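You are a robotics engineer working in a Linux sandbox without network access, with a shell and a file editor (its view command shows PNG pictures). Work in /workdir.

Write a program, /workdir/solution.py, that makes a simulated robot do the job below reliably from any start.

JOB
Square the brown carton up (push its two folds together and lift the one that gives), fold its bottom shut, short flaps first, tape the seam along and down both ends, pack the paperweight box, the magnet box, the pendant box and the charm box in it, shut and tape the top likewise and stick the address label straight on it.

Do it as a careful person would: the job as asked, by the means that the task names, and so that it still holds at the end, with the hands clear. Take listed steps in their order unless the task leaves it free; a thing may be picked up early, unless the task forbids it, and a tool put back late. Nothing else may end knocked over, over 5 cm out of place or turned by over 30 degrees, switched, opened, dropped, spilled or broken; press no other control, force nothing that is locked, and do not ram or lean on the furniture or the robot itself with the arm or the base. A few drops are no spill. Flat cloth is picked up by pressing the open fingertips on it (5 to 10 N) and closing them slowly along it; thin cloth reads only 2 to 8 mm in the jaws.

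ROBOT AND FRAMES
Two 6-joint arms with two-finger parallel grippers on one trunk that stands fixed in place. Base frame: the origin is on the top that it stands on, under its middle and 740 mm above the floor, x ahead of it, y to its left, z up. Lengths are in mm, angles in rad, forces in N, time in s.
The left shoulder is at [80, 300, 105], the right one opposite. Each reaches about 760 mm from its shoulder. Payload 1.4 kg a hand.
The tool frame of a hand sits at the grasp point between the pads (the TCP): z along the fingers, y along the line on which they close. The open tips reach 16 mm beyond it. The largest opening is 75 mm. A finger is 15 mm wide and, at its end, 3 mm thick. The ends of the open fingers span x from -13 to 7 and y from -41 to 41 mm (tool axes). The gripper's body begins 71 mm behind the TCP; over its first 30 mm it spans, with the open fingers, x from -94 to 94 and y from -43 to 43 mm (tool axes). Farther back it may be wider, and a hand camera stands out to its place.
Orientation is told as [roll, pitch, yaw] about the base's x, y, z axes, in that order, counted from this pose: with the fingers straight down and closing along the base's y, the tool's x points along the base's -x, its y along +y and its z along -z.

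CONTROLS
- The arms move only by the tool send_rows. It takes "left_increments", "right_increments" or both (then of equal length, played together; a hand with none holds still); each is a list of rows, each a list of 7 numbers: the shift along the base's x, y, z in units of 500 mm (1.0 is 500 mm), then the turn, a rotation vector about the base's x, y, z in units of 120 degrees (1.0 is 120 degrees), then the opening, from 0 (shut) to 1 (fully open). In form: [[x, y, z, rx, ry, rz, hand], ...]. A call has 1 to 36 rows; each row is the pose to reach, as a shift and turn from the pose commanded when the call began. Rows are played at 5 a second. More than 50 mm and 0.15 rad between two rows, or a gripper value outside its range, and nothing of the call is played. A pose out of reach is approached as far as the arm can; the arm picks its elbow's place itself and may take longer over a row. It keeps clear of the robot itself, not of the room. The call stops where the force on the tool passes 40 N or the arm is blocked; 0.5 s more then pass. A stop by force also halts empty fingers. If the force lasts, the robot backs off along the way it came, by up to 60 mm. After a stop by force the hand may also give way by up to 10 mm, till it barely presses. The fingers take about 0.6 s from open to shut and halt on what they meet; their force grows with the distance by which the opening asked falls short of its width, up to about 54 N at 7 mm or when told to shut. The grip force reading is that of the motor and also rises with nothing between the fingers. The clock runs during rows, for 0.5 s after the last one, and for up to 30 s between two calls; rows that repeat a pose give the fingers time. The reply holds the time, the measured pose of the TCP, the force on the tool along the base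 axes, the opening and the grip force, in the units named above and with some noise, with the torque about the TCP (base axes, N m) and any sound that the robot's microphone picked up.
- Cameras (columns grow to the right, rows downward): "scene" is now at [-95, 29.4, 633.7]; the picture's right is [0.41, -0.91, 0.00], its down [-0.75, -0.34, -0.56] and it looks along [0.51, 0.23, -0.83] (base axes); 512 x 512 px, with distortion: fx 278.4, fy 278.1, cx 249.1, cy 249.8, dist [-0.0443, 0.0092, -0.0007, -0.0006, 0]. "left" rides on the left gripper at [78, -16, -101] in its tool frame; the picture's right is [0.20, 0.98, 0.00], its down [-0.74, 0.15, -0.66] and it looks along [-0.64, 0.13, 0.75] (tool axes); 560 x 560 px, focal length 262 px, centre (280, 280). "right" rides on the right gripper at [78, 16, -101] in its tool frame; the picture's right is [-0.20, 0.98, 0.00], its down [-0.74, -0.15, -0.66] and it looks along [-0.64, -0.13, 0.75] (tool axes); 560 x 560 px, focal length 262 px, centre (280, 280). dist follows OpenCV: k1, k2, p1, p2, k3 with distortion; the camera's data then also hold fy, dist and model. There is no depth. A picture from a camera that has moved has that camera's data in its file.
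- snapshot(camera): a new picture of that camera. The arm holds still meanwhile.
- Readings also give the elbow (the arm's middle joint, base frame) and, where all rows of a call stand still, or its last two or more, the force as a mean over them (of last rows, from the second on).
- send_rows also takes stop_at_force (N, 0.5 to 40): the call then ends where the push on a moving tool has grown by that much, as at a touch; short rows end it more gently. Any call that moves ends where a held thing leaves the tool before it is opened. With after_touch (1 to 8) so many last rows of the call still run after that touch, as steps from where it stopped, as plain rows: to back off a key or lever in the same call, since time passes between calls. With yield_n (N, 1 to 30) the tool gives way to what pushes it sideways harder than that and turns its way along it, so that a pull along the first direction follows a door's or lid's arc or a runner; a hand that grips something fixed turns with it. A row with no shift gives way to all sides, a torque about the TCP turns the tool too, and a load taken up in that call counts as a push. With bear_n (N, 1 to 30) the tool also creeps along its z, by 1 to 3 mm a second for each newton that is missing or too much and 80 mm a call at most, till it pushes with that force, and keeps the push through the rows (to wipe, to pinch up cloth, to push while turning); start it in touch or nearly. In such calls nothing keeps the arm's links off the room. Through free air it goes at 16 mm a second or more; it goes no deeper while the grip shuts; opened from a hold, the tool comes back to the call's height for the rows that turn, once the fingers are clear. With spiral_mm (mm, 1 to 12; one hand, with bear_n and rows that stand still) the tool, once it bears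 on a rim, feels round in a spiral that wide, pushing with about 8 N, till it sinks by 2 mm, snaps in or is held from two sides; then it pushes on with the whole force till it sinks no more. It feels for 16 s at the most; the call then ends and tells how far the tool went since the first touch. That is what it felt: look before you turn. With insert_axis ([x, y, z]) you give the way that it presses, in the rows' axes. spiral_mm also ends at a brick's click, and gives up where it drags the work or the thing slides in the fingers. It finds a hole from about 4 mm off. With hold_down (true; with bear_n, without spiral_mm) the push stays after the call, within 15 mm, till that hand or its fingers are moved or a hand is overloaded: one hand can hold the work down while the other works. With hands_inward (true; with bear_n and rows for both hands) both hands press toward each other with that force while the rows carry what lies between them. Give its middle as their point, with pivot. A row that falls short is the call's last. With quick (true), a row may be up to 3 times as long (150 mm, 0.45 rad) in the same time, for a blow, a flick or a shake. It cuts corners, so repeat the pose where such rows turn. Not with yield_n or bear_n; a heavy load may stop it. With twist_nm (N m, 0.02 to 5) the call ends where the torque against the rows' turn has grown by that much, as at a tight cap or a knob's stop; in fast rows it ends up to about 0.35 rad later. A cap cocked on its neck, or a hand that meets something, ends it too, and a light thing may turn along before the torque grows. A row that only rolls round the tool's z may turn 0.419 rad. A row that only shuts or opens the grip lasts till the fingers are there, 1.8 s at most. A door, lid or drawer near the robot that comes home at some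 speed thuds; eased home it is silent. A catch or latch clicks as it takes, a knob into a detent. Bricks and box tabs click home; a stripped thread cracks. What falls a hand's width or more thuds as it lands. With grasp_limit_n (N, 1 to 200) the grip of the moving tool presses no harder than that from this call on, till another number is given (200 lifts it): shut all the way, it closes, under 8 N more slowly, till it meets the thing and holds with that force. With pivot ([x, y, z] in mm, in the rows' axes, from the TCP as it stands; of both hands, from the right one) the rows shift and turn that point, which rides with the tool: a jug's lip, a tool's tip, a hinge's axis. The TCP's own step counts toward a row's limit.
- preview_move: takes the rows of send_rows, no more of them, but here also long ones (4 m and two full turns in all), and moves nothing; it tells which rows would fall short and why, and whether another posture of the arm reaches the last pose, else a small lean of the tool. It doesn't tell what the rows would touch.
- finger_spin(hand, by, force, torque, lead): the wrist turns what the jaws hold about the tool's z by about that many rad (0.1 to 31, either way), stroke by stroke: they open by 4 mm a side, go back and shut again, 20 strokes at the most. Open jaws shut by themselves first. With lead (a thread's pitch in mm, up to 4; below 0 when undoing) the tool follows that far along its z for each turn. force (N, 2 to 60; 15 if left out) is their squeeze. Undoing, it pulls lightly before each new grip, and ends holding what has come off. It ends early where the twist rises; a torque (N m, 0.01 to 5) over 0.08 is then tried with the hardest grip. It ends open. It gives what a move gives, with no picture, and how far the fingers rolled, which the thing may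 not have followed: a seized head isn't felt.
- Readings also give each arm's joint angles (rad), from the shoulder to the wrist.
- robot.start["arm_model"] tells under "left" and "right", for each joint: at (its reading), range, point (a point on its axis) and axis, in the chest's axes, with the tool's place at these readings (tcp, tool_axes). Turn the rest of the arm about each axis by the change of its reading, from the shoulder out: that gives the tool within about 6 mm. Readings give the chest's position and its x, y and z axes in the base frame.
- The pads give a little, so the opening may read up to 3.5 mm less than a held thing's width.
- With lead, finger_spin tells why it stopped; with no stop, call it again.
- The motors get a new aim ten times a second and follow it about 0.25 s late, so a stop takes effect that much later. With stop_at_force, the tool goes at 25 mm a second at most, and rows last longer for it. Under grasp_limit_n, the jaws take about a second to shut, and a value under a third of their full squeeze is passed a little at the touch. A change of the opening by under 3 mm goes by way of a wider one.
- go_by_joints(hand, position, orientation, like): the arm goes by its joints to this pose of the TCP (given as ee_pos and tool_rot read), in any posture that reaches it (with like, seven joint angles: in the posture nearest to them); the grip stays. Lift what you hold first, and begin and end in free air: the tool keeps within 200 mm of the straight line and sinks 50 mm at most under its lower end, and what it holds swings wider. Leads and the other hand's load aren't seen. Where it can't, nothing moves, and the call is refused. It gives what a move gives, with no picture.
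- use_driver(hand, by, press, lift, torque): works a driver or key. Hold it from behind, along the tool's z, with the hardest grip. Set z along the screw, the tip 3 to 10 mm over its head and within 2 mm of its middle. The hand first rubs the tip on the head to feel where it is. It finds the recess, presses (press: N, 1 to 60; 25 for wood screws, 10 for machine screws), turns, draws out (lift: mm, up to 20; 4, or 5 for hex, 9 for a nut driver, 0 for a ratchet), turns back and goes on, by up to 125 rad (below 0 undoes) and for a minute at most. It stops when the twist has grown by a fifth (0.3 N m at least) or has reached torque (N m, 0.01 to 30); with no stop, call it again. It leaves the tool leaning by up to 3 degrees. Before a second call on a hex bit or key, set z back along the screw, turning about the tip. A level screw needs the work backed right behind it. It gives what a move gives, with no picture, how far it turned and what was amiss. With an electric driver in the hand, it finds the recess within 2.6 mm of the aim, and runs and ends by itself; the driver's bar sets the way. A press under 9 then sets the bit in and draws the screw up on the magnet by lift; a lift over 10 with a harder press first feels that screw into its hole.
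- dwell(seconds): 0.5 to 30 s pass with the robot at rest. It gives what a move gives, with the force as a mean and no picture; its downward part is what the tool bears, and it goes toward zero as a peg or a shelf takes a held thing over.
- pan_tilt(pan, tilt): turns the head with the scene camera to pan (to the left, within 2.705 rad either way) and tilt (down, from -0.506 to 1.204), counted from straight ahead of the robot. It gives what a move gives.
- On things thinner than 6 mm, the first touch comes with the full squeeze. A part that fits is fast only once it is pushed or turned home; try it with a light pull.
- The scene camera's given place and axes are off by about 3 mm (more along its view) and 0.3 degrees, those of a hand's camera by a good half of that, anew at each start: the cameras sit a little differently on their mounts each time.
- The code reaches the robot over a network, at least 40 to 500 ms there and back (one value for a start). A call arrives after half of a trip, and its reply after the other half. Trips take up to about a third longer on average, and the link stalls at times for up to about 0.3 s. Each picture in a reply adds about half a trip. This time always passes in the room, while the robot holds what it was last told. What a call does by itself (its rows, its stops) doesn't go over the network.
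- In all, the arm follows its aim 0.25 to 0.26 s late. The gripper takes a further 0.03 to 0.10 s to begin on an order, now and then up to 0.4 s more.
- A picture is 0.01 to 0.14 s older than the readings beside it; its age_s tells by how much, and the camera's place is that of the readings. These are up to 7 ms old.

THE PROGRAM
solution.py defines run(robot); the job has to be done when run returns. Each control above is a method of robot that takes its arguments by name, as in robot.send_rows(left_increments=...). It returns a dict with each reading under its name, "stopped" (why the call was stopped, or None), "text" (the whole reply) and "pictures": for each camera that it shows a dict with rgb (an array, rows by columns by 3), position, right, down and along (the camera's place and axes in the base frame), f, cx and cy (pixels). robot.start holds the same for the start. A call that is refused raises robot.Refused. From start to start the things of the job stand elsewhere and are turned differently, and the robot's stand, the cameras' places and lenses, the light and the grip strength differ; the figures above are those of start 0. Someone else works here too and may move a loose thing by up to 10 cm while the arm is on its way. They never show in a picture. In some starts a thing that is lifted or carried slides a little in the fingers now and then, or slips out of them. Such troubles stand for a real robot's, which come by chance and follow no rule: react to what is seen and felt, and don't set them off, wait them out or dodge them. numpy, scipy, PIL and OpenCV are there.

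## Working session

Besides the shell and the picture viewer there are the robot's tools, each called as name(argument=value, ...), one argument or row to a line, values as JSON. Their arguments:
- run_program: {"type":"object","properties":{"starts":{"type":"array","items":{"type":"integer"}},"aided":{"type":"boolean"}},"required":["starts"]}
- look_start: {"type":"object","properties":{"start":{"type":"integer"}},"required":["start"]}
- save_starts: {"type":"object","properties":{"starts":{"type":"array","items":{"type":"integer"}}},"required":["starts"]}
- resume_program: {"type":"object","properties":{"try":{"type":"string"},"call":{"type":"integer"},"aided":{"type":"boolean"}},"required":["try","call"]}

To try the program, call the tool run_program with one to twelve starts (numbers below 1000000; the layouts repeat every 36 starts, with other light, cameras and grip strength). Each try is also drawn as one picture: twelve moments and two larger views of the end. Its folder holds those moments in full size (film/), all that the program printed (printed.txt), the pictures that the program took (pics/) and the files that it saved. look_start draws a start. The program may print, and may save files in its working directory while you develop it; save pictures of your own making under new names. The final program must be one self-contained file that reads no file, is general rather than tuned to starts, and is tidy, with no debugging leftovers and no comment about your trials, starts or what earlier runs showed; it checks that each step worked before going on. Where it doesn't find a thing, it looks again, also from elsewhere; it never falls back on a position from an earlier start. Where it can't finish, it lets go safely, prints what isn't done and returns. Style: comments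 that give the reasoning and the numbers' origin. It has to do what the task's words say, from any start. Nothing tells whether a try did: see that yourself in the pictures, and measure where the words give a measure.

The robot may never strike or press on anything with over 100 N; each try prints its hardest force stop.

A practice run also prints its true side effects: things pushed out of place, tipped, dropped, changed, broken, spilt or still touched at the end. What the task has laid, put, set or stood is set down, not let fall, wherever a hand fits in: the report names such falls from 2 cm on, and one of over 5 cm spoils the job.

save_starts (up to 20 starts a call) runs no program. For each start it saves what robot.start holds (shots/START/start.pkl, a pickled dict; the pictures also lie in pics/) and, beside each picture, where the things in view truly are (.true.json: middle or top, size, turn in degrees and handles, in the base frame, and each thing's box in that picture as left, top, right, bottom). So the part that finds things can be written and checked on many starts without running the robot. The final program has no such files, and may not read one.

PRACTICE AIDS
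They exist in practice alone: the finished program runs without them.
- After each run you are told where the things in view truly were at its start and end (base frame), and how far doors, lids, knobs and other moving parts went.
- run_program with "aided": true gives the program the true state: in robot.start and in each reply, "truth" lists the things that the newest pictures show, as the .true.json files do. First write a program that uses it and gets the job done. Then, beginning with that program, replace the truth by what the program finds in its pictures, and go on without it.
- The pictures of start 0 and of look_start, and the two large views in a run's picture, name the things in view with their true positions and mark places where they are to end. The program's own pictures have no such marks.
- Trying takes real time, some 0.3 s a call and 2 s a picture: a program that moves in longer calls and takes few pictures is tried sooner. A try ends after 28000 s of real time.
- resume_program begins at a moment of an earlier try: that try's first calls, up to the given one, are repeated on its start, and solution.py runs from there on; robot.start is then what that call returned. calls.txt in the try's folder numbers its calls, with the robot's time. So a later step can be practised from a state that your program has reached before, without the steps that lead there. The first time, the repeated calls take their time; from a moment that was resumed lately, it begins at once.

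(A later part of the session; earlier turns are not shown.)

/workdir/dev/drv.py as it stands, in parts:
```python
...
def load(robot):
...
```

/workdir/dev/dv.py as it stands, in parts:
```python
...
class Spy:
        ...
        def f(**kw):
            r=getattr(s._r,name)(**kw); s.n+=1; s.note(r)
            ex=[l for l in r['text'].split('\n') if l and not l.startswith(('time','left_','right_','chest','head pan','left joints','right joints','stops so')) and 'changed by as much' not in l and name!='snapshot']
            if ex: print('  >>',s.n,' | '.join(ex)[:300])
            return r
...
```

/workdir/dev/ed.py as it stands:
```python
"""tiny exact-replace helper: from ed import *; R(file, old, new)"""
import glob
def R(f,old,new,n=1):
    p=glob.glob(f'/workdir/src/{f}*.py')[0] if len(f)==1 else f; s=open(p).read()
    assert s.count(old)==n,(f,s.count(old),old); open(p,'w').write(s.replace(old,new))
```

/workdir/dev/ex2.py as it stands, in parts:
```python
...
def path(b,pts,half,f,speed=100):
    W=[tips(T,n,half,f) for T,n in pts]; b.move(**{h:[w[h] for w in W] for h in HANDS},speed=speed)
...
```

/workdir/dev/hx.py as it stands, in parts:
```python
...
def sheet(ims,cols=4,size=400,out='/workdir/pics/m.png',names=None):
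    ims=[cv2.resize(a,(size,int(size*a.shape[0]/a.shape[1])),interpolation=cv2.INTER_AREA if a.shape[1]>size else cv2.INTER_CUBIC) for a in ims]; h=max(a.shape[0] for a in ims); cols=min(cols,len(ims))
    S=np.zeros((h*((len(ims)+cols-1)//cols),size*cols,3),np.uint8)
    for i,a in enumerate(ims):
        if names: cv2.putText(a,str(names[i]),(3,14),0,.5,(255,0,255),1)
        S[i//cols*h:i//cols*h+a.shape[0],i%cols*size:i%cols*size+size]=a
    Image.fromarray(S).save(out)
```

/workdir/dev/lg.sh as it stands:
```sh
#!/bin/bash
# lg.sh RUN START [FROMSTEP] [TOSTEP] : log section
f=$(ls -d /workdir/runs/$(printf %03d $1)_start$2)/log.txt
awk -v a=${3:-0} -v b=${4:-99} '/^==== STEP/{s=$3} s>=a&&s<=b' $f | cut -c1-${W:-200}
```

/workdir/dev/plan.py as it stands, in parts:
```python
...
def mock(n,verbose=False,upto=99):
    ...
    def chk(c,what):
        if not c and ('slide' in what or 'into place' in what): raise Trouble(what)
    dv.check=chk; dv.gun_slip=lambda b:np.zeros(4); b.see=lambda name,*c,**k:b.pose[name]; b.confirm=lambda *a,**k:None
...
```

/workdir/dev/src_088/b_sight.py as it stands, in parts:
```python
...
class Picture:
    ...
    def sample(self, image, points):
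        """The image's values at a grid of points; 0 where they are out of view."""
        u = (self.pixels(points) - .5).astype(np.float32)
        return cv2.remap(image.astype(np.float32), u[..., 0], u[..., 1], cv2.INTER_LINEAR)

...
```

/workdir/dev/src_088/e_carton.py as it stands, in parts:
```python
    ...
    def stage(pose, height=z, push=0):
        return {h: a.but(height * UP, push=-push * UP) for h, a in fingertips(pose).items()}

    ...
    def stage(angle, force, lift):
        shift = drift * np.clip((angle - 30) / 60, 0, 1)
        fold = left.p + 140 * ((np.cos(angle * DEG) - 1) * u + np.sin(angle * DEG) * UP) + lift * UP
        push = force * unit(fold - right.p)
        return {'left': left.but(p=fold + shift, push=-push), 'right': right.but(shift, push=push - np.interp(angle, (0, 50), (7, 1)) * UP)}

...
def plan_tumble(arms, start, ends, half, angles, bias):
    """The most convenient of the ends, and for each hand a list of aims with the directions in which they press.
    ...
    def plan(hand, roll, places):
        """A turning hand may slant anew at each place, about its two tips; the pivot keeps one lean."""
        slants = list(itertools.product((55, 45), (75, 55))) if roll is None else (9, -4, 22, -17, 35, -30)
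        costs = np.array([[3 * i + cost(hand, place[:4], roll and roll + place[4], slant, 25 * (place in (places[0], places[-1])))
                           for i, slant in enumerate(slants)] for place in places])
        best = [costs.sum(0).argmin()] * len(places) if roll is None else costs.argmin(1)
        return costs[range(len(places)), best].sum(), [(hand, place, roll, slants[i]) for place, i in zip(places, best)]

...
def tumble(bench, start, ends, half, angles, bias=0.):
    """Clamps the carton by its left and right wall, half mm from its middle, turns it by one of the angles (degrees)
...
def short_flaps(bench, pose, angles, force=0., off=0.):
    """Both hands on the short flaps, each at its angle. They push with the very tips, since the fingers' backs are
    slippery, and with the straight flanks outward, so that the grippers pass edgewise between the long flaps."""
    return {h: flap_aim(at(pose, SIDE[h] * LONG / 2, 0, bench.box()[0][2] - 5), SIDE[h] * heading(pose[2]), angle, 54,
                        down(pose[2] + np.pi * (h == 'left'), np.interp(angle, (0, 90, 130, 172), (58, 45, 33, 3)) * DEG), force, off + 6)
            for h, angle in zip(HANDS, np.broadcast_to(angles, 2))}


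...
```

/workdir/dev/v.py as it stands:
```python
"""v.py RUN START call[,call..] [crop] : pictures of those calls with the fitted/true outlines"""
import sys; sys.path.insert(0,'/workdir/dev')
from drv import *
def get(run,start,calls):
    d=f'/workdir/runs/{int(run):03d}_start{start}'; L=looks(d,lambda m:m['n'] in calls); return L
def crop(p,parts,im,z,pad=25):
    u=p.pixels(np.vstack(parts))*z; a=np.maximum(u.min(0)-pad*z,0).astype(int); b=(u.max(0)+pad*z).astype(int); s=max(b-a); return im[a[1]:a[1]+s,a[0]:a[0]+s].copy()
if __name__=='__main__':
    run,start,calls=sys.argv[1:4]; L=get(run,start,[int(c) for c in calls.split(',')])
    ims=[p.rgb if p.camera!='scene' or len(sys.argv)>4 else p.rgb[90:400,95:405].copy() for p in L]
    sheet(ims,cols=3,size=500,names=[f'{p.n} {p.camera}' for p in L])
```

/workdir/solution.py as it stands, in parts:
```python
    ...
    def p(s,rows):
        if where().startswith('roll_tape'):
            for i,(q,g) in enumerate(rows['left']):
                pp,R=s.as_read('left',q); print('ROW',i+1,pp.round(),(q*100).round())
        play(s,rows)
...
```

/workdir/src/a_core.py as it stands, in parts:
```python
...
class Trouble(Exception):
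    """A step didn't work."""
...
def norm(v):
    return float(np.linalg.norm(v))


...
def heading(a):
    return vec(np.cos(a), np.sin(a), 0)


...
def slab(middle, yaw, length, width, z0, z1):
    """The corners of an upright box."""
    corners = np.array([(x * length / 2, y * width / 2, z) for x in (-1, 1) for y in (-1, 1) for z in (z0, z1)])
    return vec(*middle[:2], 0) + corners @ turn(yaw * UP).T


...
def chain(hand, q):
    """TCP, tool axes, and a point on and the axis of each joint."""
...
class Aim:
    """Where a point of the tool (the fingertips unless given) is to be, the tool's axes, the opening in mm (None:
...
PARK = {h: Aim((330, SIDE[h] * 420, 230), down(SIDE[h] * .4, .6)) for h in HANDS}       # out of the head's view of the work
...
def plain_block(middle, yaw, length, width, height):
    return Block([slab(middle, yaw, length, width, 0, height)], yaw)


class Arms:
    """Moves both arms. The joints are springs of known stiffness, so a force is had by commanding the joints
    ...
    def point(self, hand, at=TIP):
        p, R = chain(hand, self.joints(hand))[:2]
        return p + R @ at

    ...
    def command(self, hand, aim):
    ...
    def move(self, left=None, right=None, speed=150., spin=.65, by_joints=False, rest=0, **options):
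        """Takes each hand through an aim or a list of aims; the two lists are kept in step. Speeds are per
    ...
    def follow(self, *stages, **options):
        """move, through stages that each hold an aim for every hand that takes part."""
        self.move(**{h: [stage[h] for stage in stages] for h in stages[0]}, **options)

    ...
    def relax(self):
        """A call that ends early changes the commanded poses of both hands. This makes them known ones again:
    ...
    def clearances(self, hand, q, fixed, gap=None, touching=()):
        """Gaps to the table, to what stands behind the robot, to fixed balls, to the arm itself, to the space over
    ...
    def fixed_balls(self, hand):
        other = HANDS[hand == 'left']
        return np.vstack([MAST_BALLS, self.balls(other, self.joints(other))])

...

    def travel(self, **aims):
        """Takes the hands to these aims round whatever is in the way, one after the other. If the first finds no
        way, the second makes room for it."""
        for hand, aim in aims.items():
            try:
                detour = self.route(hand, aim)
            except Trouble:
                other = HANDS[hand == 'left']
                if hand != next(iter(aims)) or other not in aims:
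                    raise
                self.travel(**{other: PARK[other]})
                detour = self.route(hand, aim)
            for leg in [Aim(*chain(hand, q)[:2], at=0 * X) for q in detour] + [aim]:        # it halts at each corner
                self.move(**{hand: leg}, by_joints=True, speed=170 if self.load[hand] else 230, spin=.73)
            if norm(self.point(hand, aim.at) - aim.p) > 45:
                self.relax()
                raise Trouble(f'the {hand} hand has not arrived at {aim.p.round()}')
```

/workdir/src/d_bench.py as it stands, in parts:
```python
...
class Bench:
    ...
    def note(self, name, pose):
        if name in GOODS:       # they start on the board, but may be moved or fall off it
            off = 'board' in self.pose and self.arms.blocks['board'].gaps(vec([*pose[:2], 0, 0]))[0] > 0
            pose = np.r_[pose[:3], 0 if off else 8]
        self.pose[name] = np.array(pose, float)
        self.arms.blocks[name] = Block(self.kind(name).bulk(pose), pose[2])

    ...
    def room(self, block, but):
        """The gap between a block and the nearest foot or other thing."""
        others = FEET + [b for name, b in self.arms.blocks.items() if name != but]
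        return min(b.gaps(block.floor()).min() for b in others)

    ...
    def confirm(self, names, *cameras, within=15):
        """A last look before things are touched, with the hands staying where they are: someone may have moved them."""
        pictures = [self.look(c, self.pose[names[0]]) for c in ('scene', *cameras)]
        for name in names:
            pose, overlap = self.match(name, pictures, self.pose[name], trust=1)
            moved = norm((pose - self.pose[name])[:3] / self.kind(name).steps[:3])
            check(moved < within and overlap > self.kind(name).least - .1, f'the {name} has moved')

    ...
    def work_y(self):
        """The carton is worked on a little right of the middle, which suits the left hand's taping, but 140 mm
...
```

```bash
cd /workdir; cat > /tmp/e2.py <<'EOF'
import sys; sys.path.insert(0,'/workdir/dev')
from ed import *
R('e', '''def short_flaps(bench, pose, angles, force=0., off=0.):''', '''def short_flaps(bench, pose, angles, force=0., off=0., radius=54):''')
R('e', '''SIDE[h] * heading(pose[2]), angle, 54,''', '''SIDE[h] * heading(pose[2]), angle, radius,''')
R('e', '''    So the short flaps are pushed far down into the carton, the last bit one at a time for the wrists to pass.
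    Goods under the left flap stop it at about 120 degrees."""
    arms, pose = bench.arms, bench.pose['carton']
    arms.travel(**short_flaps(bench, pose, 0, off=24))
    bench.confirm(['carton'])
    arms.follow(*(short_flaps(bench, pose, angle, force) for angle, force in
                  ((0, 0), (20, 2), (45, 2.5), (70, 2.5), (90, 3), (105, 3))), speed=70)
    depth = {}
    for h in HANDS:
        angles = (120, 135) if bench.packed and h == 'left' else (125, 145, 160, 175)
        arms.move(**{h: [short_flaps(bench, pose, angle, 3)[h] for angle in angles]}, speed=70, rest=1)
        depth[h] = bench.box()[0][2] - 5 - arms.point(h)[2] + 25 * (len(angles) == 2)
        arms.move(**{h: [short_flaps(bench, pose, angle)[h] for angle in angles[-2::-1]] + [short_flaps(bench, pose, 105, 3)[h]]}, speed=90)
    arms.follow(short_flaps(bench, pose, 70), short_flaps(bench, pose, 30, off=30), speed=90)
''', '''    So the short flaps are pushed far down into the carton. That is done one at a time, for the wrists to pass, while
    the other hand steadies the carton, pressing near its own flap's hinge. Goods under the left flap stop it at
    about 120 degrees."""
    arms, pose = bench.arms, bench.pose['carton']

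    def aim(hand, angle, force=0., radius=54):
        return short_flaps(bench, pose, angle, force, 0, radius)[hand]

    arms.travel(**short_flaps(bench, pose, 0, off=24))
    bench.confirm(['carton'])
    arms.follow(*(short_flaps(bench, pose, *step) for step in ((0, 0), (20, 2), (45, 2.5), (70, 2.5), (90, 3))), speed=70)
    depth = {}
    for h, other in (HANDS, HANDS[::-1]):
        arms.move(**{other: [aim(other, 65, 0, 42), aim(other, 65, 2, 26), aim(other, 90, 7, 26)]}, speed=80)
        angles = (90, 105, 120, 135) if bench.packed and h == 'left' else (90, 105, 125, 145, 160, 172)
        arms.move(**{h: [aim(h, 65, 0, 42)] * (h == 'right') + [aim(h, angle, 3) for angle in angles]}, speed=70, rest=1)
        depth[h] = bench.box()[0][2] - 5 - arms.point(h)[2] + 25 * (angles[-1] < 150)
        arms.move(**{h: [aim(h, angle) for angle in angles[-2::-1]]}, speed=90)
    arms.follow(short_flaps(bench, pose, 65), short_flaps(bench, pose, 30, off=30), speed=90)
''')
# tumble
R('e', "def plan_tumble(arms, start, ends, half, angles, bias):", "def plan_tumble(arms, start, ends, half, angles, rolls, bias):")
R('e', "middle = 335, end[1], 175, SIDE[active] * away * DEG", "middle = 335, end[1], 183, SIDE[active] * away * DEG")
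R('e', "# High enough for the corners, 160 mm out,", "# High enough for the corners, 167 mm out,")
R('e', """        for roll in range(15, 226, 15):     # the camera stays in the upper half, or it would meet the table
            if 10 < roll + angle < 230:""", """        for roll in rolls:
            if 10 < roll + angle < 230:     # the wrist's range""")
R('e', "def tumble(bench, start, ends, half, angles, bias=0.):", "def tumble(bench, start, ends, half, angles, rolls, squeeze, bias=0.):")
R('e', """    arms = bench.arms
    end, ways = plan_tumble(arms, start, ends, half, angles, bias)
""", """    arms, squeeze = bench.arms, squeeze + 2 * min(bench.tries, 2)
    end, ways = plan_tumble(arms, start, ends, half, angles, rolls, bias)
""")
R('e', "stage(0, 7, out)", "stage(0, squeeze, out)")
R('e', "stage(k, 7, out)", "stage(k, squeeze, out)")
R('e', "stage(last, 7, out, -3)", "stage(last, squeeze, out, -3)")
R('e', '''    """Turns the open carton so that its bottom flaps, which lie away from the robot, point up. It is held 30 mm
    above its middle, for the hands to clear the table."""
    x, y, a, slope = bench.pose['carton']
    z = 104
    over = z - (SHORT + CARD) / 2
    ends = [vec(305 - over, bench.work_y() + dy, OPEN / 2, 0) for dy in (0, -20)]
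    end = tumble(bench, vec(*at((x, y, a), z / np.tan(slope), 0, z), a - np.pi / 2), ends, (LONG + CARD) / 2, [-90], 16)
    bench.form = 'upturned'
    bench.note('carton', (end[0] + over, end[1], np.pi / 2, 0, 0, 0, 0))
''', '''    """Turns the open carton so that its bottom flaps, which lie away from the robot, point up. It is held above its
    middle and toward these flaps, for the hands to clear the table before and after. The two open fingertips lie
    across their wall more than along it, which keeps the carton square."""
    x, y, a, slope = bench.pose['carton']
    over, ahead = 24, 16
    z = (SHORT + CARD) / 2 + over
    ends = [vec(305 - over, y, OPEN / 2 + ahead, 0) for y in bench.work_y() + vec(0, -20, -45)]
    ends = ends[:1] + [end for end in ends[1:] if bench.room(plain_block((305, end[1]), 0, SHORT, LONG, 0), 'carton') > 25]
    end = tumble(bench, vec(*at((x, y, a), z / np.tan(slope), -ahead, z), a - np.pi / 2), ends, (LONG + CARD) / 2,
                 [-90], range(135, 226, 15), 9, 12)
    bench.form = 'upturned'
    bench.note('carton', (end[0] + over, end[1], np.pi / 2, 0, 0, 0, 0))
''')
R('e', "(SHORT + CARD) / 2, [180, -180])", "(SHORT + CARD) / 2, [180, -180], range(15, 226, 15), 7)")
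R('a', "CAMERA_BALL = {'left': vec(86, -17, -111, 22), 'right': vec(86, 17, -111, 22)}", "CAMERA_BALL = {'left': vec(86, -17, -111, 26), 'right': vec(86, 17, -111, 26)}")
R('d', """        self.packed = []
""", """        self.packed = []
        self.tries = 0                      # how often the present step has failed
""")
R('g', "        for attempt in range(5):\n            try:\n                if attempt:", "        for bench.tries in range(5):\n            try:\n                if bench.tries:")
EOF
python /tmp/e2.py; time python dev/plan.py 16 | cut -c1-250
```

```text
1 make_room 28 17 2 [ 260. -316.] pick_up.l.label=4 
2 lay_flat_carton 44 27 2 [ 305. -260.]  
3 square_up 76 45 3 [ 305. -128.]  
tumble [(154, 'left', 135, -90, 14, -75), (188, 'left', 135, -90, 14, -95), (188, 'left', 135, -90, 14, -120), (204, 'left', 135, -90, 20, -75)]
4 stand_on_top_flaps 102 56 4 [305. -75.]  
5 fold_short_flaps 131 67 5 [305. -75.]  
6 shut 166 85 5 [295. -75.]  
7 tape 262 137 6 [295. -75.] roll_tape.r.fixed=5 
tumble [(298, 'right', 225, -180, -14, -75), (327, 'right', 225, -180, -20, -75), (337, 'right', 210, -180, -14, -75), (409, 'right', 210, -180, -20, -75)]
8 turn_upright 300 153 7 [310. -75.]  
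9 pack 445 225 9 [280. -75.] pick_up*.r.limit=8 pack_one.r.limit=4 
10 fold_short_flaps 473 236 9 [280. -75.] fold_short_flaps*.r.colum=2 fold_short_flaps.r.colum=-9 
11 shut 524 261 9 [295. -75.] swing*.r.colum=-5 fold_long_flaps*.l.fixed=-35 fold_long_flaps*.r.fixed=-18 
12 tape 621 315 10 [295. -75.] roll_tape.r.fixed=5 
13 stick_label 676 340 10 [295. -75.] stick_label.r.fixed=-8 
14 tidy_up 719 364 11 [ 295. -185.] put_gun.l.label=4 
real	0m11.203s
user	0m11.271s
sys	0m0.080s
```

```bash
cd /workdir; cat > /tmp/s2.py <<'EOF'
import sys; sys.path.insert(0,'/workdir/dev')
import plan; from plan import *
route=Arms.route
def r(s,h,aim):
    fn=[f.name+':'+str(f.lineno) for f in traceback.extract_stack() if '/src/' in f.filename and 'a_core' not in f.filename][-1]
    try: out=route(s,h,aim)
    except Trouble as e: print('   route',fn,h,'FAIL',e); raise
    if out or 'fold_long' in fn: 
        fx=s.fixed_balls(h); print('   route',fn,h,len(out),s.clearances(h,s.sent[h],fx).round(),s.clearances(h,s.command(h,aim),fx,max(s.aim[h].gap,aim.gap or 0)).round())
    return out
Arms.route=r
mock(int(sys.argv[1]),True,12)
EOF
python /tmp/s2.py 16 | cut -c1-220 | tail -22
```

```text
   route put_gun:68 left 1 [166. 184. 175. 221. 307.  47. 142. 685. 601. 643. 558. 542.] [ 95. 184. 209.  28. 209. 234.  72. 958. 883. 895. 817. 790.]
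7 tape 262 137 6 [295. -75.] roll_tape.r.fixed=5 
tumble [(298, 'right', 225, -180, -14, -75), (327, 'right', 225, -180, -20, -75), (337, 'right', 210, -180, -14, -75), (409, 'right', 210, -180, -20, -75)]
   route tumble:233 right 1 [163.  67. 209. 163.  18. 100. 342. 392. 348. 341. 289. 304. 500.] [ 42. 184. 209.  89. 149.  35. 241. 321. 233. 290. 201. 191. 415.]
   route tumble:233 left 2 [ 112.  184.  209.   97.  209.  282.  137. 1005.  937.  929.  864.  839.   63.] [ 78. 141.  78. 173. 101.   2.   7. 709. 638. 646. 568. 543. 102.]
   route turn_upright:275 left 1 [ 85. 165. 131. 176. 137.  30.  22. 740. 664. 681. 599. 572. 100.] [ 172.  135.  209.  111.   99.  303.  176. 1006.  950.  929.  866.  841.   99.]
8 turn_upright 300 153 7 [310. -75.]  
   route pick_up:12 right 1 [175. 184. 209. 138. 155.  27. 225. 442. 415. 356. 317. 308. 384.] [125. 184. 209. 174. 328. 190. 407.  79. 129.  86. 129. 117. 576.]
   route pack_one:238 right 1 [ 92. 184. 209. 173. 323. 187. 404.  69.  68.  88.  84. 573.] [175. 184. 164. 173. 145.  18. 156. 421. 362. 323. 314. 293.]
   route pick_up:12 right 1 [175. 184. 161. 173. 144.  24. 171. 421. 361. 323. 314. 310.] [127. 184. 209. 173. 308. 179. 397.  81.  91.  84. 119. 566.]
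   route pack_one:238 right 1 [ 94. 184. 209. 173. 310. 176. 394.  88.  68.  86. 563.] [174. 172. 158. 173. 117.  18. 174. 359. 322. 313. 317.]
   route pick_up:12 right 1 [175. 184. 161. 173. 144.  24. 171. 361. 323. 314. 310.] [131. 184. 209. 173. 264. 186. 403.  85.  88. 123. 571.]
   route pack_one:238 right 1 [ 95. 184. 209. 173. 280. 190. 407.  68.  87. 575.] [175. 184. 209. 173. 142.  17. 164. 325. 316. 307.]
   route pick_up:12 right 1 [175. 184. 209. 173. 139.  24. 183. 324. 315. 331.] [132. 184. 209. 173. 235. 174. 393.  86. 124. 561.]
   route pack_one:238 right 1 [ 96. 184. 209. 173. 232. 171. 390.  88. 558.] [174. 170. 209. 173. 113.  16. 182. 314. 330.]
9 pack 445 225 9 [280. -75.] pick_up*.r.limit=8 pack_one.r.limit=4 
10 fold_short_flaps 473 236 9 [280. -75.] fold_short_flaps*.r.colum=2 fold_short_flaps.r.colum=-9 
   route swing:297 right 1 [155.  46. 191.  94.  -9.  65. 319. 259. 480.] [169. 143. 165.  88.  79.  27. 192. 312. 343.]
   route fold_long_flaps:376 left 1 [172. 135. 209. 111.  99. 318. 176. 841.  99.] [167. 184. -35. 173. 242.  26. 117. 557.  89.]
   route fold_long_flaps:376 right 3 [174. 184. -35. 179. 173.  27. 139. 322. 265.] [132. 184. 140.  68. 190.  16. 245. 292. 412.]
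   route fold_long_flaps:382 left 1 [167. 184.  85. 173. 242.  26. 117. 557.  89.] [128. 135. 117. 180. 114.  14.  56. 571. 101.]
11 shut 524 261 9 [295. -75.] swing*.r.colum=-5 fold_long_flaps*.l.fixed=-35 fold_long_flaps*.r.fixed=-18 
```

```bash
cd /workdir; cat > /tmp/e3.py <<'EOF'
import sys; sys.path.insert(0,'/workdir/dev')
from ed import *
old=open('/workdir/src/a_core.py').read()
i=old.index("    def travel(self, **aims):")
new=old[:i]+'''    def travel(self, **aims):
        """Takes the hands to these aims round whatever is in the way, one after the other. If each is in the
        other's way, one is parked first."""
        for hand, aim in aims.items():
            try:
                detour = self.route(hand, aim)
                break
            except Trouble:
                if len(aims) == 1:
                    raise
        else:
            self.travel(right=PARK['right'])
            hand, aim, detour = 'left', aims['left'], self.route('left', aims['left'])
        for leg in [Aim(*chain(hand, q)[:2], at=0 * X) for q in detour] + [aim]:        # it halts at each corner
            self.move(**{hand: leg}, by_joints=True, speed=170 if self.load[hand] else 230, spin=.73)
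        if norm(self.point(hand, aim.at) - aim.p) > 45:
            self.relax()
            raise Trouble(f'the {hand} hand has not arrived at {aim.p.round()}')
        if len(aims) == 2:
            self.travel(**{h: a for h, a in aims.items() if h != hand})
'''
open('/workdir/src/a_core.py','w').write(new)
R('/workdir/dev/plan.py',"('slide' in what or 'into place' in what)","('slide' in what or 'into place' in what or 'no room' in what)")
EOF
python /tmp/e3.py; (python dev/plan.py 0 2 3 4 5 6 7 8 9 10 11 12 13 14 15 16 17 18| grep -v ^tumble | cut -c1-330 > /tmp/m1.txt &  python dev/plan.py 19 20 21 22 23 24 25 26 27 28 29 30 31 32 33 34 35 1 | grep -v ^tumble | cut -c1-330 > /tmp/m2.txt; wait); cat /tmp/m1.txt /tmp/m2.txt
```

```text
0 [7] roll_tape.r.fixed=5 [9] pack_one.r.limit=4 [12] roll_tape.r.fixed=5 [13] stick_label.r.fixed=-8
2 [7] roll_tape.r.fixed=5 [9] pack_one.r.limit=4 [12] roll_tape.r.fixed=5 [13] stick_label.r.fixed=-8
3 [7] roll_tape.r.fixed=5 [9] pack_one.r.limit=4 [12] roll_tape.r.fixed=5 [13] stick_label.r.fixed=-8
4 [7] pick_up.l.label=4 roll_tape.r.fixed=5 put_gun.l.label=4 [9] pack_one.r.limit=4 [12] pick_up.l.label=4 roll_tape.r.fixed=5 put_gun.l.label=4 [13] stick_label.r.fixed=-8
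5 [7] roll_tape.r.fixed=5 [9] pack_one.r.limit=4 [12] roll_tape.r.fixed=5 [13] stick_label.r.fixed=-8
6 [7] roll_tape.r.fixed=5 [9] pack_one.r.limit=7 [12] roll_tape.r.fixed=5 [13] stick_label.l.limit=5 stick_label.r.fixed=-8
7 [7] roll_tape.r.fixed=5 [9] pack_one.r.limit=8 [12] roll_tape.r.fixed=5 [13] stick_label.l.limit=4 stick_label.r.fixed=-8
8 [7] roll_tape.r.fixed=5 [9] pack_one.r.limit=4 [12] roll_tape.r.fixed=5 [13] stick_label.r.fixed=-8
9 [7] roll_tape.r.fixed=5 [9] pack_one.r.limit=4 [12] roll_tape.r.fixed=5 [13] stick_label.r.fixed=-8
10 [7] roll_tape.r.fixed=5 [9] pack_one.r.limit=4 [12] roll_tape.l.fixed=7 roll_tape.r.fixed=5 [13] stick_label.r.fixed=-8
11 [7] roll_tape.r.fixed=5 [9] pack_one.r.limit=4 [12] roll_tape.r.fixed=5 [13] stick_label.r.fixed=-8
12 [7] pick_up.l.label=4 roll_tape.r.fixed=5 put_gun.l.label=4 [9] pack_one.r.limit=4 [12] pick_up.l.label=4 roll_tape.r.fixed=5 put_gun.l.label=4 [13] stick_label.r.fixed=-8
13 [7] roll_tape.r.fixed=5 [9] pack_one.r.limit=4 [12] roll_tape.r.fixed=5 [13] stick_label.r.fixed=-8
14 [7] pick_up.l.label=4 roll_tape.r.fixed=5 put_gun.l.label=4 [9] pack_one.r.limit=4 [12] pick_up.l.label=4 roll_tape.r.fixed=5 put_gun.l.label=4 [13] stick_label.r.fixed=-8
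15 [7] roll_tape.r.fixed=5 [9] pack_one.r.limit=4 [12] roll_tape.r.fixed=5 [13] stick_label.r.fixed=-8
16 [1] pick_up.l.label=4 [7] roll_tape.r.fixed=5 [9] pick_up*.r.limit=8 pack_one.r.limit=4 [10] fold_short_flaps*.r.colum=2 fold_short_flaps.r.colum=-9 [11] swing*.r.colum=-5 [12] roll_tape.r.fixed=5 [13] stick_label.r.fixed=-8 [14] put_gun.l.label=4
17 [7] roll_tape.r.fixed=5 [9] pack_one.r.limit=4 [12] roll_tape.r.fixed=5 [13] stick_label.r.fixed=-8
18 [7] roll_tape.r.fixed=5 [9] pack_one.r.limit=7 [12] roll_tape.r.fixed=5 [13] stick_label.l.limit=5 stick_label.r.fixed=-8
19 [7] pick_up.l.label=8 roll_tape.r.fixed=5 put_gun.l.label=8 [9] pack_one.r.limit=7 [12] pick_up.l.label=8 roll_tape.r.fixed=5 put_gun.l.label=8 [13] stick_label.l.limit=4 stick_label.r.fixed=-8
20 [7] roll_tape.r.fixed=5 [9] pack_one.r.limit=4 [12] roll_tape.r.fixed=5 [13] stick_label.r.fixed=-8
21 [7] roll_tape.r.fixed=5 [9] pack_one.r.limit=4 [12] roll_tape.r.fixed=5 [13] stick_label.r.fixed=-8
22 [7] roll_tape.r.fixed=5 [9] pick_up*.r.limit=5 pack_one.r.limit=5 [10] fold_short_flaps*.r.colum=2 fold_short_flaps.r.colum=-8 [11] swing*.r.colum=3 [12] roll_tape.r.fixed=5 [13] stick_label.r.fixed=-8
23 [7] roll_tape.r.fixed=5 [9] pack_one.r.limit=4 [12] roll_tape.r.fixed=5 [13] stick_label.r.fixed=-8
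24 [7] roll_tape.r.fixed=5 [9] pack_one.r.limit=4 [12] roll_tape.r.fixed=5 [13] stick_label.r.fixed=-8
25 [7] roll_tape.r.fixed=5 [9] pack_one.r.limit=4 [12] roll_tape.r.fixed=5 [13] stick_label.r.fixed=-8
26 [7] pick_up.l.label=4 roll_tape.r.fixed=5 put_gun.l.label=4 [9] pack_one.r.limit=4 [12] pick_up.l.label=4 roll_tape.r.fixed=5 put_gun.l.label=4 [13] stick_label.r.fixed=-8
27 [7] roll_tape.r.fixed=5 [9] pack_one.r.limit=4 [12] roll_tape.r.fixed=5 [13] stick_label.r.fixed=-8
28 [7] roll_tape.r.fixed=5 [9] pack_one.r.limit=4 [12] roll_tape.r.fixed=5 [13] stick_label.r.fixed=-8
29 [1] pick_up.l.label=4 [7] roll_tape.r.fixed=5 [9] pack_one.r.limit=4 [10] fold_short_flaps*.r.colum=2 fold_short_flaps.r.colum=-9 [11] swing*.r.colum=4 [12] roll_tape.r.fixed=5 [13] stick_label.r.fixed=-8 [14] put_gun.l.label=4
30 [7] roll_tape.r.fixed=5 [9] pack_one.r.limit=8 [12] roll_tape.r.fixed=5 [13] stick_label.l.limit=4 stick_label.r.fixed=-8
31 [7] roll_tape.r.fixed=5 [12] roll_tape.r.fixed=5 [13] stick_label.l.limit=4 stick_label.r.fixed=-8
32 [7] roll_tape.r.fixed=5 [12] roll_tape.l.fixed=6 roll_tape.r.fixed=5 [13] stick_label.r.fixed=-8
33 [7] roll_tape.r.fixed=5 [9] pack_one.r.limit=7 [12] roll_tape.r.fixed=5 [13] stick_label.l.limit=5 stick_label.r.fixed=-8
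34 [7] roll_tape.r.fixed=5 [9] pack_one.r.limit=6 [12] roll_tape.r.fixed=5 [13] stick_label.l.limit=6 stick_label.r.fixed=-8
35 [7] roll_tape.r.fixed=5 [12] roll_tape.r.fixed=5 [13] stick_label.l.limit=4 stick_label.r.fixed=-8
1 [7] roll_tape.r.fixed=5 [9] pack_one.r.limit=4 [12] roll_tape.r.fixed=5 [13] stick_label.r.fixed=-8
```

```bash
cd /workdir; for s in 0 1 8 34 2 10 19 32; do echo "$s: $(grep -E 'FARLOOK|NEARLOOK|LABEL' runs/088_start$s/log.txt | awk '{printf "%s:%s ",$1,$2}')"; done; W=200 dev/lg.sh 88 0 13 13
```

```text
0: FARLOOK:232 NEARLOOK:235 FARLOOK:421 NEARLOOK:424 LABEL:442 LABEL:445 LABEL:449 LABEL:452 LABEL:455 LABEL:458 LABEL:461 LABEL:464 LABEL:469 LABELEND:472 
1: FARLOOK:245 NEARLOOK:248 FARLOOK:434 NEARLOOK:437 LABEL:455 LABEL:458 LABEL:462 LABEL:465 LABEL:468 LABEL:471 LABEL:474 LABEL:477 LABEL:482 LABELEND:485 
8: FARLOOK:235 NEARLOOK:238 FARLOOK:426 NEARLOOK:429 LABEL:447 LABEL:450 LABEL:454 LABEL:457 LABEL:460 LABEL:463 LABEL:466 LABEL:469 LABEL:474 LABELEND:477 
34: FARLOOK:259 NEARLOOK:262 FARLOOK:448 NEARLOOK:451 LABEL:469 LABEL:472 LABEL:476 LABEL:479 LABEL:482 LABEL:485 LABEL:488 LABEL:491 LABEL:496 LABELEND:499 
2: FARLOOK:235 NEARLOOK:238 
10: FARLOOK:244 NEARLOOK:247 
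19: FARLOOK:232 NEARLOOK:235 
32: FARLOOK:221 NEARLOOK:224 
==== STEP 13 sticking the label on
426 SEE stick_label:271 carton [296. -16.] [11. 88. 88. 90.  2.] ov 0.95 | true [296. -16.  52.] a=11 ez=[ -0.  -0. 100.] th=87 bt=90 fb=90 ft=90 lt=90 rt=91
427 736s stick_label:284 R [329 -415 223] off[-1 5 -7] 1d F[-1 0 -3] g30
428 740s stick_label:284 L [371 613 143] off[1 1 5] 1d F[0 -0 2] g30
431 SEE stick_label:285 label [318. 680.] [-11.] ov 0.90 | true [318.0, 682.0, 75.0] 81.0 tilt 0
432 743s stick_label:287 L [368 613 91] off[0 -0 4] 1d F[-1 -1 2] g30
433 744s stick_label:287 L [368 614 86] off[-0 1 4] 1d F[1 -0 2] g30
434 746s stick_label:288 L [373 648 73] off[-2 -3 0] 0d F[-2 -3 1] g30
435 747s stick_label:289 L [362 652 67] off[1 -2 -6] 1d F[4 0 -2] g30
436 748s stick_label:289 L [361 654 75] off[2 -2 -4] 0d F[2 0 -2] g30
437 750s stick_label:290 L [361 655 77] off[1 -1 -2] 0d F[2 1 1] g0
438 753s stick_label:291 L [360 656 209] off[0 0 -9] 1d F[2 1 -3] g0
439 758s stick_label:293 L [254 -10 204] off[5 -1 -0] 1d F[0 0 1] g0
   LABEL 442 [301.0, -17.0, 188.0] -76.0 tilt 22 [167.0, 209.0]
443 762s stick_label:294 L [251 -10 156] off[2 -1 2] 1d F[-1 0 2] g0
   LABEL 445 [299.0, -17.0, 141.0] -76.0 tilt 21 [121.0, 162.0]
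446 763s stick_label:294 L [249 -10 153] off[3 -1 1] 1d F[1 1 3] g0
447 765s stick_label:295 L [249 -11 127] off[2 -2 4] 0d F[1 1 4] g0
   LABEL 449 [300.0, -21.0, 118.0] -77.0 tilt 15 [105.0, 131.0]
450 769s stick_label:304 R [332 -10 155] off[2 -1 1] 1d F[-2 -2 -2] g30
   LABEL 452 [299.0, -21.0, 118.0] -77.0 tilt 14 [105.0, 131.0]
453 773s stick_label:305 R [327 -15 103] off[-3 -6 -1] 2d F[2 2 8] g30
   LABEL 455 [297.0, -20.0, 116.0] -77.0 tilt 29 [104.0, 127.0]
456 775s stick_label:306 L [247 -10 128] off[0 -1 5] 1d F[1 0 -1] g14
   LABEL 458 [299.0, -21.0, 119.0] -76.0 tilt 6 [104.0, 134.0]
459 780s stick_label:307 L [206  3 200] off[0 1 -5] 0d F[-0 -1 -3] g14
   LABEL 461 [295.0, -21.0, 107.0] -76.0 tilt 5 [105.0, 109.0]
462 783s stick_label:309 R [302 -20 101] off[-3 -6 -3] 2d F[1 1 8] g30
   LABEL 464 [295.0, -21.0, 105.0] -76.0 tilt 0 [105.0, 105.0]
465 787s stick_label:309 R [279 -25 101] off[-2 -6 -3] 2d F[2 0 9] g30
466 789s stick_label:309 R [254 -28 101] off[-2 -5 -3] 2d F[0 1 6] g30
467 791s stick_label:310 R [258 -23 174] off[1 0 0] 1d F[-3 -2 -4] g30
   LABEL 469 [295.0, -21.0, 105.0] -76.0 tilt 0 [105.0, 105.0]
470 797s stick_label:311 L [330 419 229] off[-0 -1 -1] 0d F[-2 -1 -3] g14
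471 801s stick_label:311 R [331 -416 229] off[1 4 -1] 1d F[1 1 1] g30
   LABELEND 472 [295.0, -21.0, 105.0] -76.0 tilt 0 | [296. -17.  52.] a=11 ez=[ -0.  -0. 100.] th=87 bt=90 ft=90 rt=91
CHECKPOINT before step 14 putting the board and the gun back call 473 t 802.2 cpu 35
```

```bash
cd /workdir; cat > /tmp/v1.py <<'EOF'
import sys; sys.path.insert(0,'/workdir/dev')
from v import *
ims=[];names=[]
for s,calls in ((0,(232,235,421,424)),(8,(235,238,426,429)),(34,(259,262,448,451))):
    L=get(88,s,calls)
    for p in L:
        c=p.all['brown carton']['centre']; t=p.all.get('back wall',p.all['brown carton'])['centre']; m=(vec(*c)+t)/2
        top=174 if p.n<300 else 104
        im=crop(p,[slab(m,.25,203,143,top-104,top)],cv2.resize(p.rgb,None,fx=3,fy=3,interpolation=cv2.INTER_CUBIC),3,8)
        ims.append(im); names.append(f'{s} {p.n} {p.camera}')
sheet(ims,cols=4,size=380,names=names)
EOF
python /tmp/v1.py
```

```text
(no output)
```

View /workdir/pics/m.png

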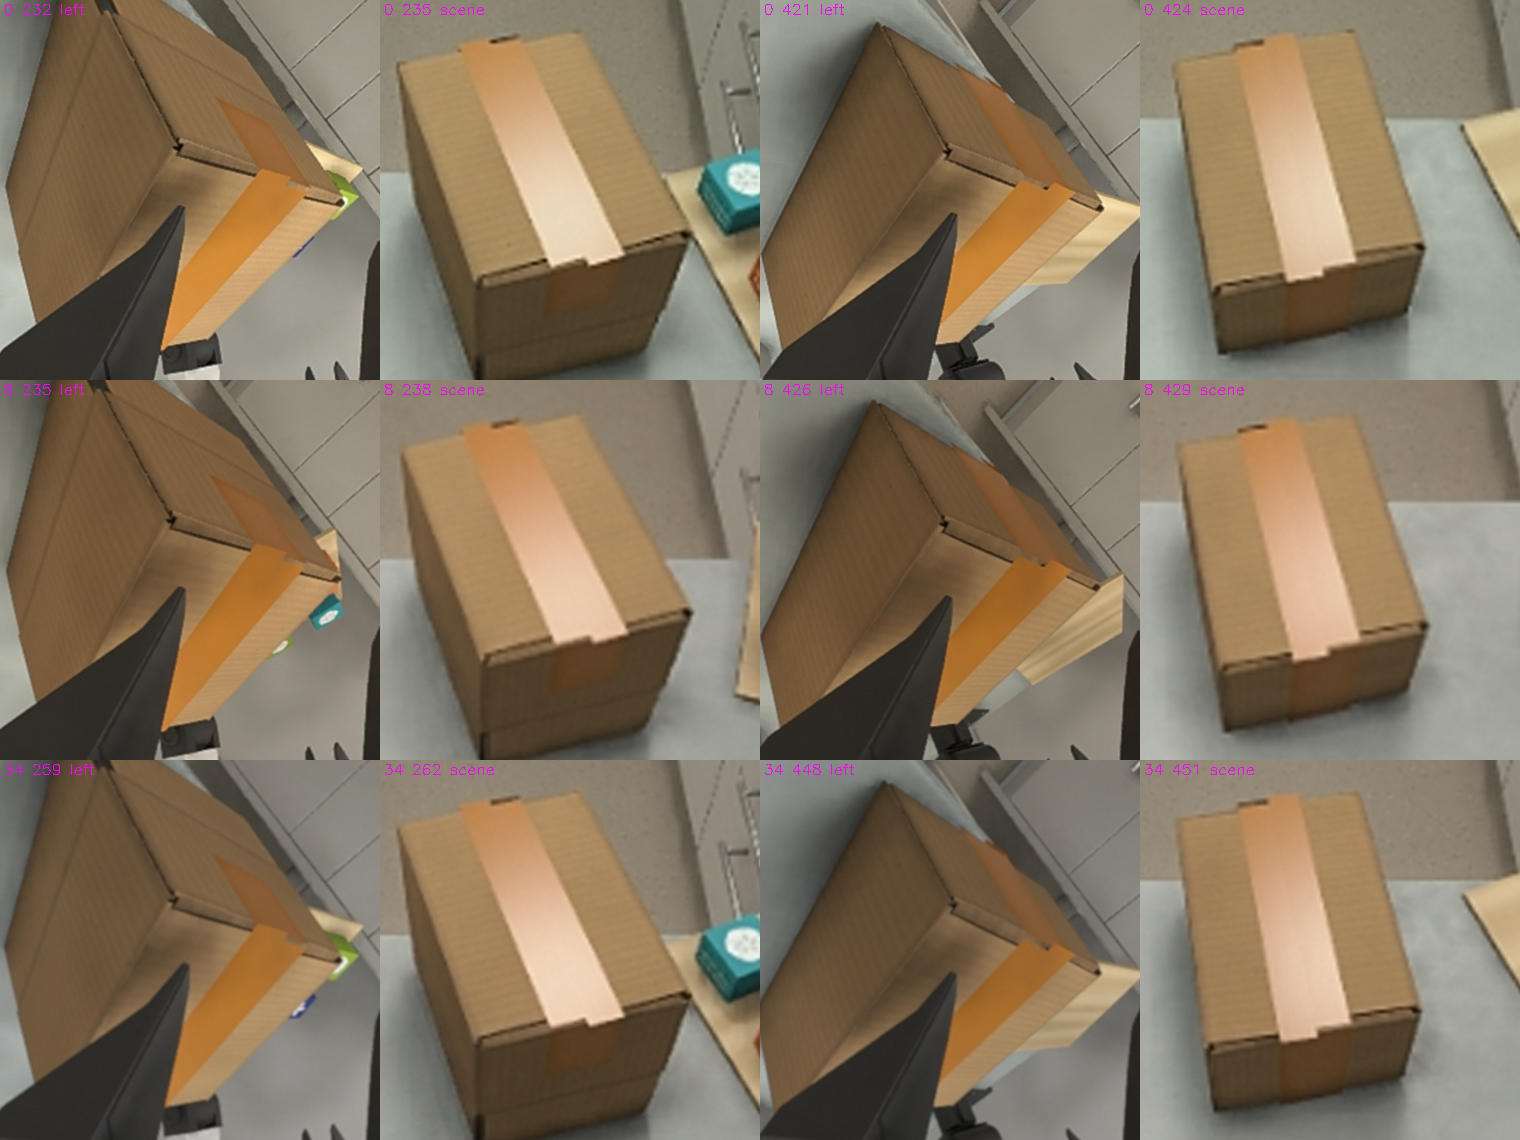

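```bash
cd /workdir; cat > /tmp/v2.py <<'EOF'
import sys; sys.path.insert(0,'/workdir/dev')
from v import *
import re
ims=[];names=[]
def wallgrid(top,e,n,s): return np.array([[top+s*103.5*e+y*n-z*UP for y in np.arange(-70,70,1.)] for z in np.arange(-5,105,1.)])
for s in (0,1,8,34,2,10,19,32):
    t=open(f'/workdir/runs/088_start{s}/log.txt').read()
    F=[int(x) for x in re.findall(r'FARLOOK (\d+)',t)]; N=[int(x) for x in re.findall(r'NEARLOOK (\d+)',t)]
    for k,(f,nn) in enumerate(zip(F,N)):
        b=ckp(88,s,(8,13)[k]); top,a,e,n=b.box(); pf,pn=get(88,s,(f,nn))
        for p,sg in((pf,1),(pn,-1)):
            G=wallgrid(top,e,n,sg); im=p.sample(p.rgb,G); im=np.clip(im*150/np.median(im[...,0]),0,255).astype(np.uint8); im[5::10,:4]=255; im[55,:10]=255
            ims.append(im); names.append(f'{s} {"bt"[k]} {"far" if sg>0 else "near"}')
            L=p.sample(p.log,G); d=L[:,58:82].mean(1)-(L[:,20:35].mean(1)+L[:,105:120].mean(1))/2
            print(names[-1],(100*(d[:,0]-d[:,1])[10:80:5]).round().astype(int))
sheet(ims,cols=6,size=250,names=names)
EOF
python /tmp/v2.py
```

```text
Traceback (most recent call last):
  File "/tmp/v2.py", line 10, in <module>
    b=ckp(88,s,(8,13)[k]); top,a,e,n=b.box(); pf,pn=get(88,s,(f,nn))
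      ^^^
NameError: name 'ckp' is not defined. Did you mean: 'ck'?
```

View /workdir/pics/m.png

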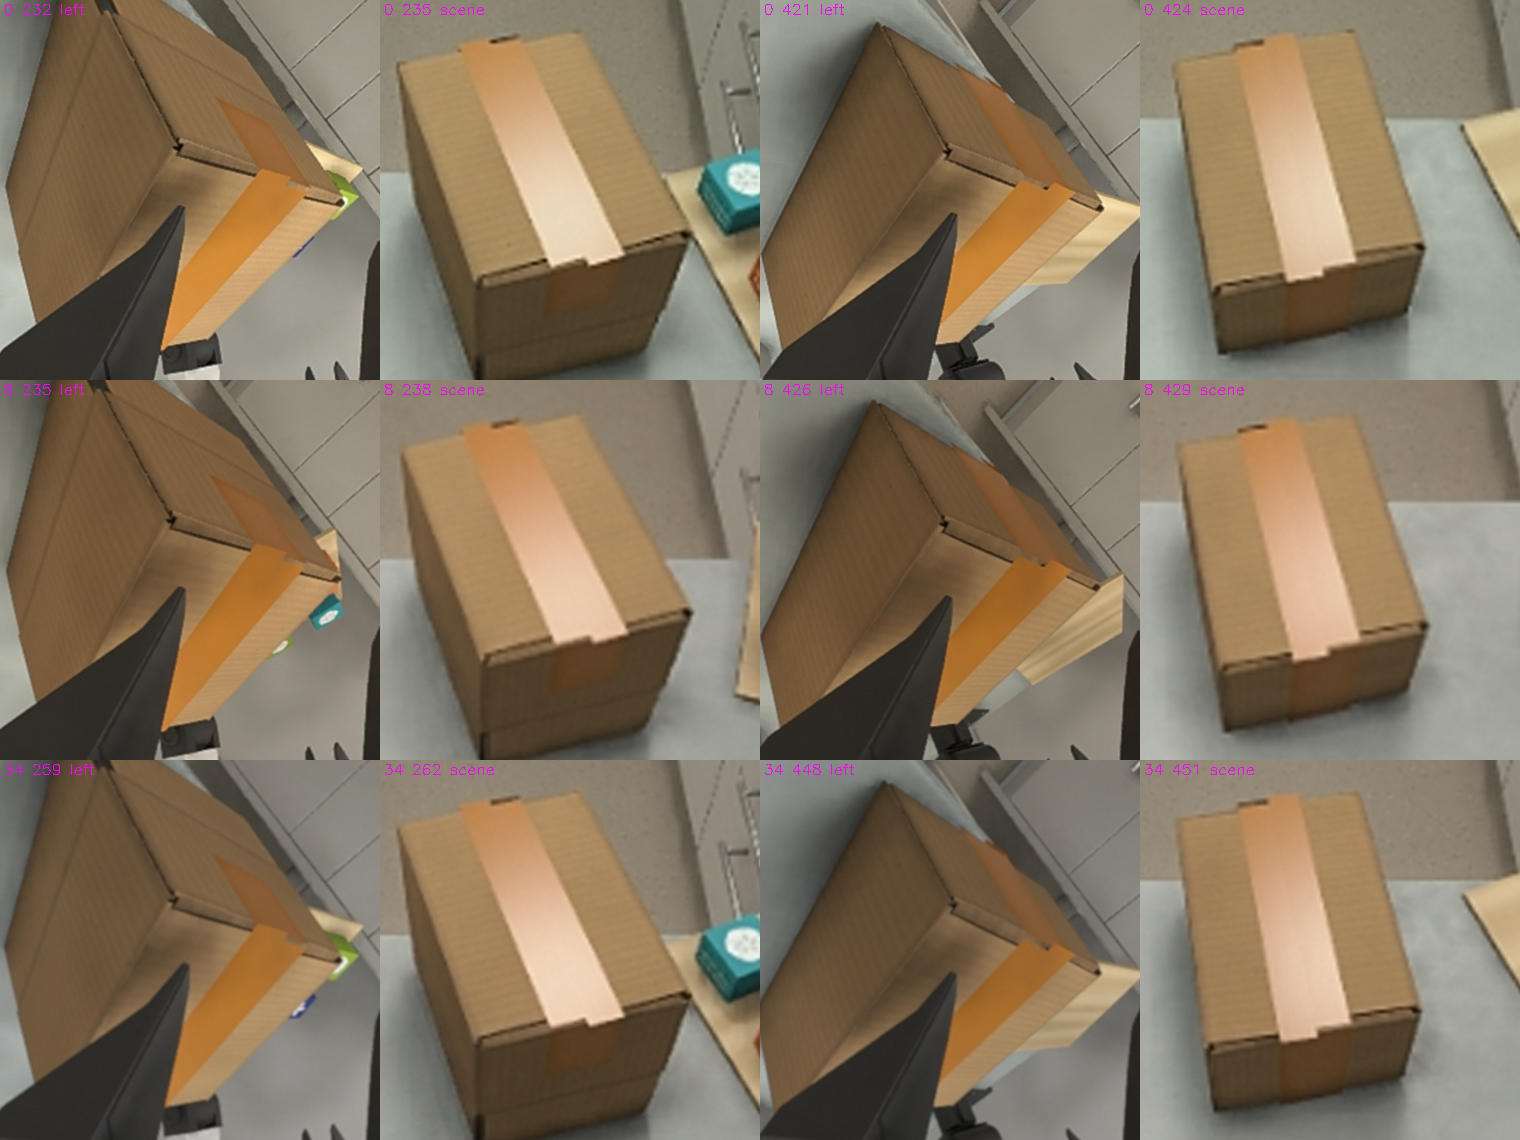

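```bash
cd /workdir; sed -i 's/^from v import \*/from v import *\nfrom ck import ckp/' /tmp/v2.py; python /tmp/v2.py
```

```text
0 b far [18 16 16 15 15 14 14 14 15 16 15  4  1  1]
0 b near [-2  5 11 12 11 11 11 11 11 12 12 10  7  4]
0 t far [17 14 14 14 14 13 13 13 13 13 13 13 12 12]
0 t near [ 4 10 12 12 12 12 12 12 12 12 12 12 12 11]
1 b far [16 16 15 14 14 13 13 13 12 12 14 10  2  0]
1 b near [-2  6 11 14 14 14 14 14 14 14 13 11  7  4]
1 t far [13 12 11 10  9  9  8  7  7  6  5  5  4  4]
1 t near [ 4  9 13 14 14 14 14 14 14 14 14 14 14 14]
8 b far [15 13 13 12 12 12 12 12 12 13 14  6  1  1]
8 b near [-2  4  9 12 13 12 11 11 12 12 12 11  9  5]
8 t far [14 11 10 10 10 10 10  9  9  9  9  9  9  9]
8 t near [ 3  7 11 11 11 11 11 11 11 11 11 10 10 11]
34 b far [16 17 15 15 15 15 14 14 14 15 15 11  3  1]
34 b near [-2  5 11 12 12 12 13 13 13 13 12 10  6  3]
34 t far [14 13 12 12 12 12 12 12 12 11 11 11 11 11]
34 t near [ 5 10 12 12 12 12 11 11 12 12 12 12 11 11]
2 b far [16 13 14 13 12 12 11 11 11 12 13  6  0  0]
2 b near [ 0  5  9 11 11 11 11 11 11 11 11 10  7  4]
10 b far [18 14 14 14 14 13 12 11 10 10 10  9  3  0]
10 b near [ 5  7  9 10 10 10 10 10 10 10 10 10  8  5]
19 b far [16 15 13 12 12 12 12 12 12 12 14 11  2  0]
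19 b near [ 0  6 10 12 12 11 11 11 12 12 11 10  7  4]
32 b far [16 14 13 12 11 10 10  9  9 10  9  3  2  2]
32 b near [ 7  9 10 10 11 10 10 10 10 10 10  9  6  4]
```

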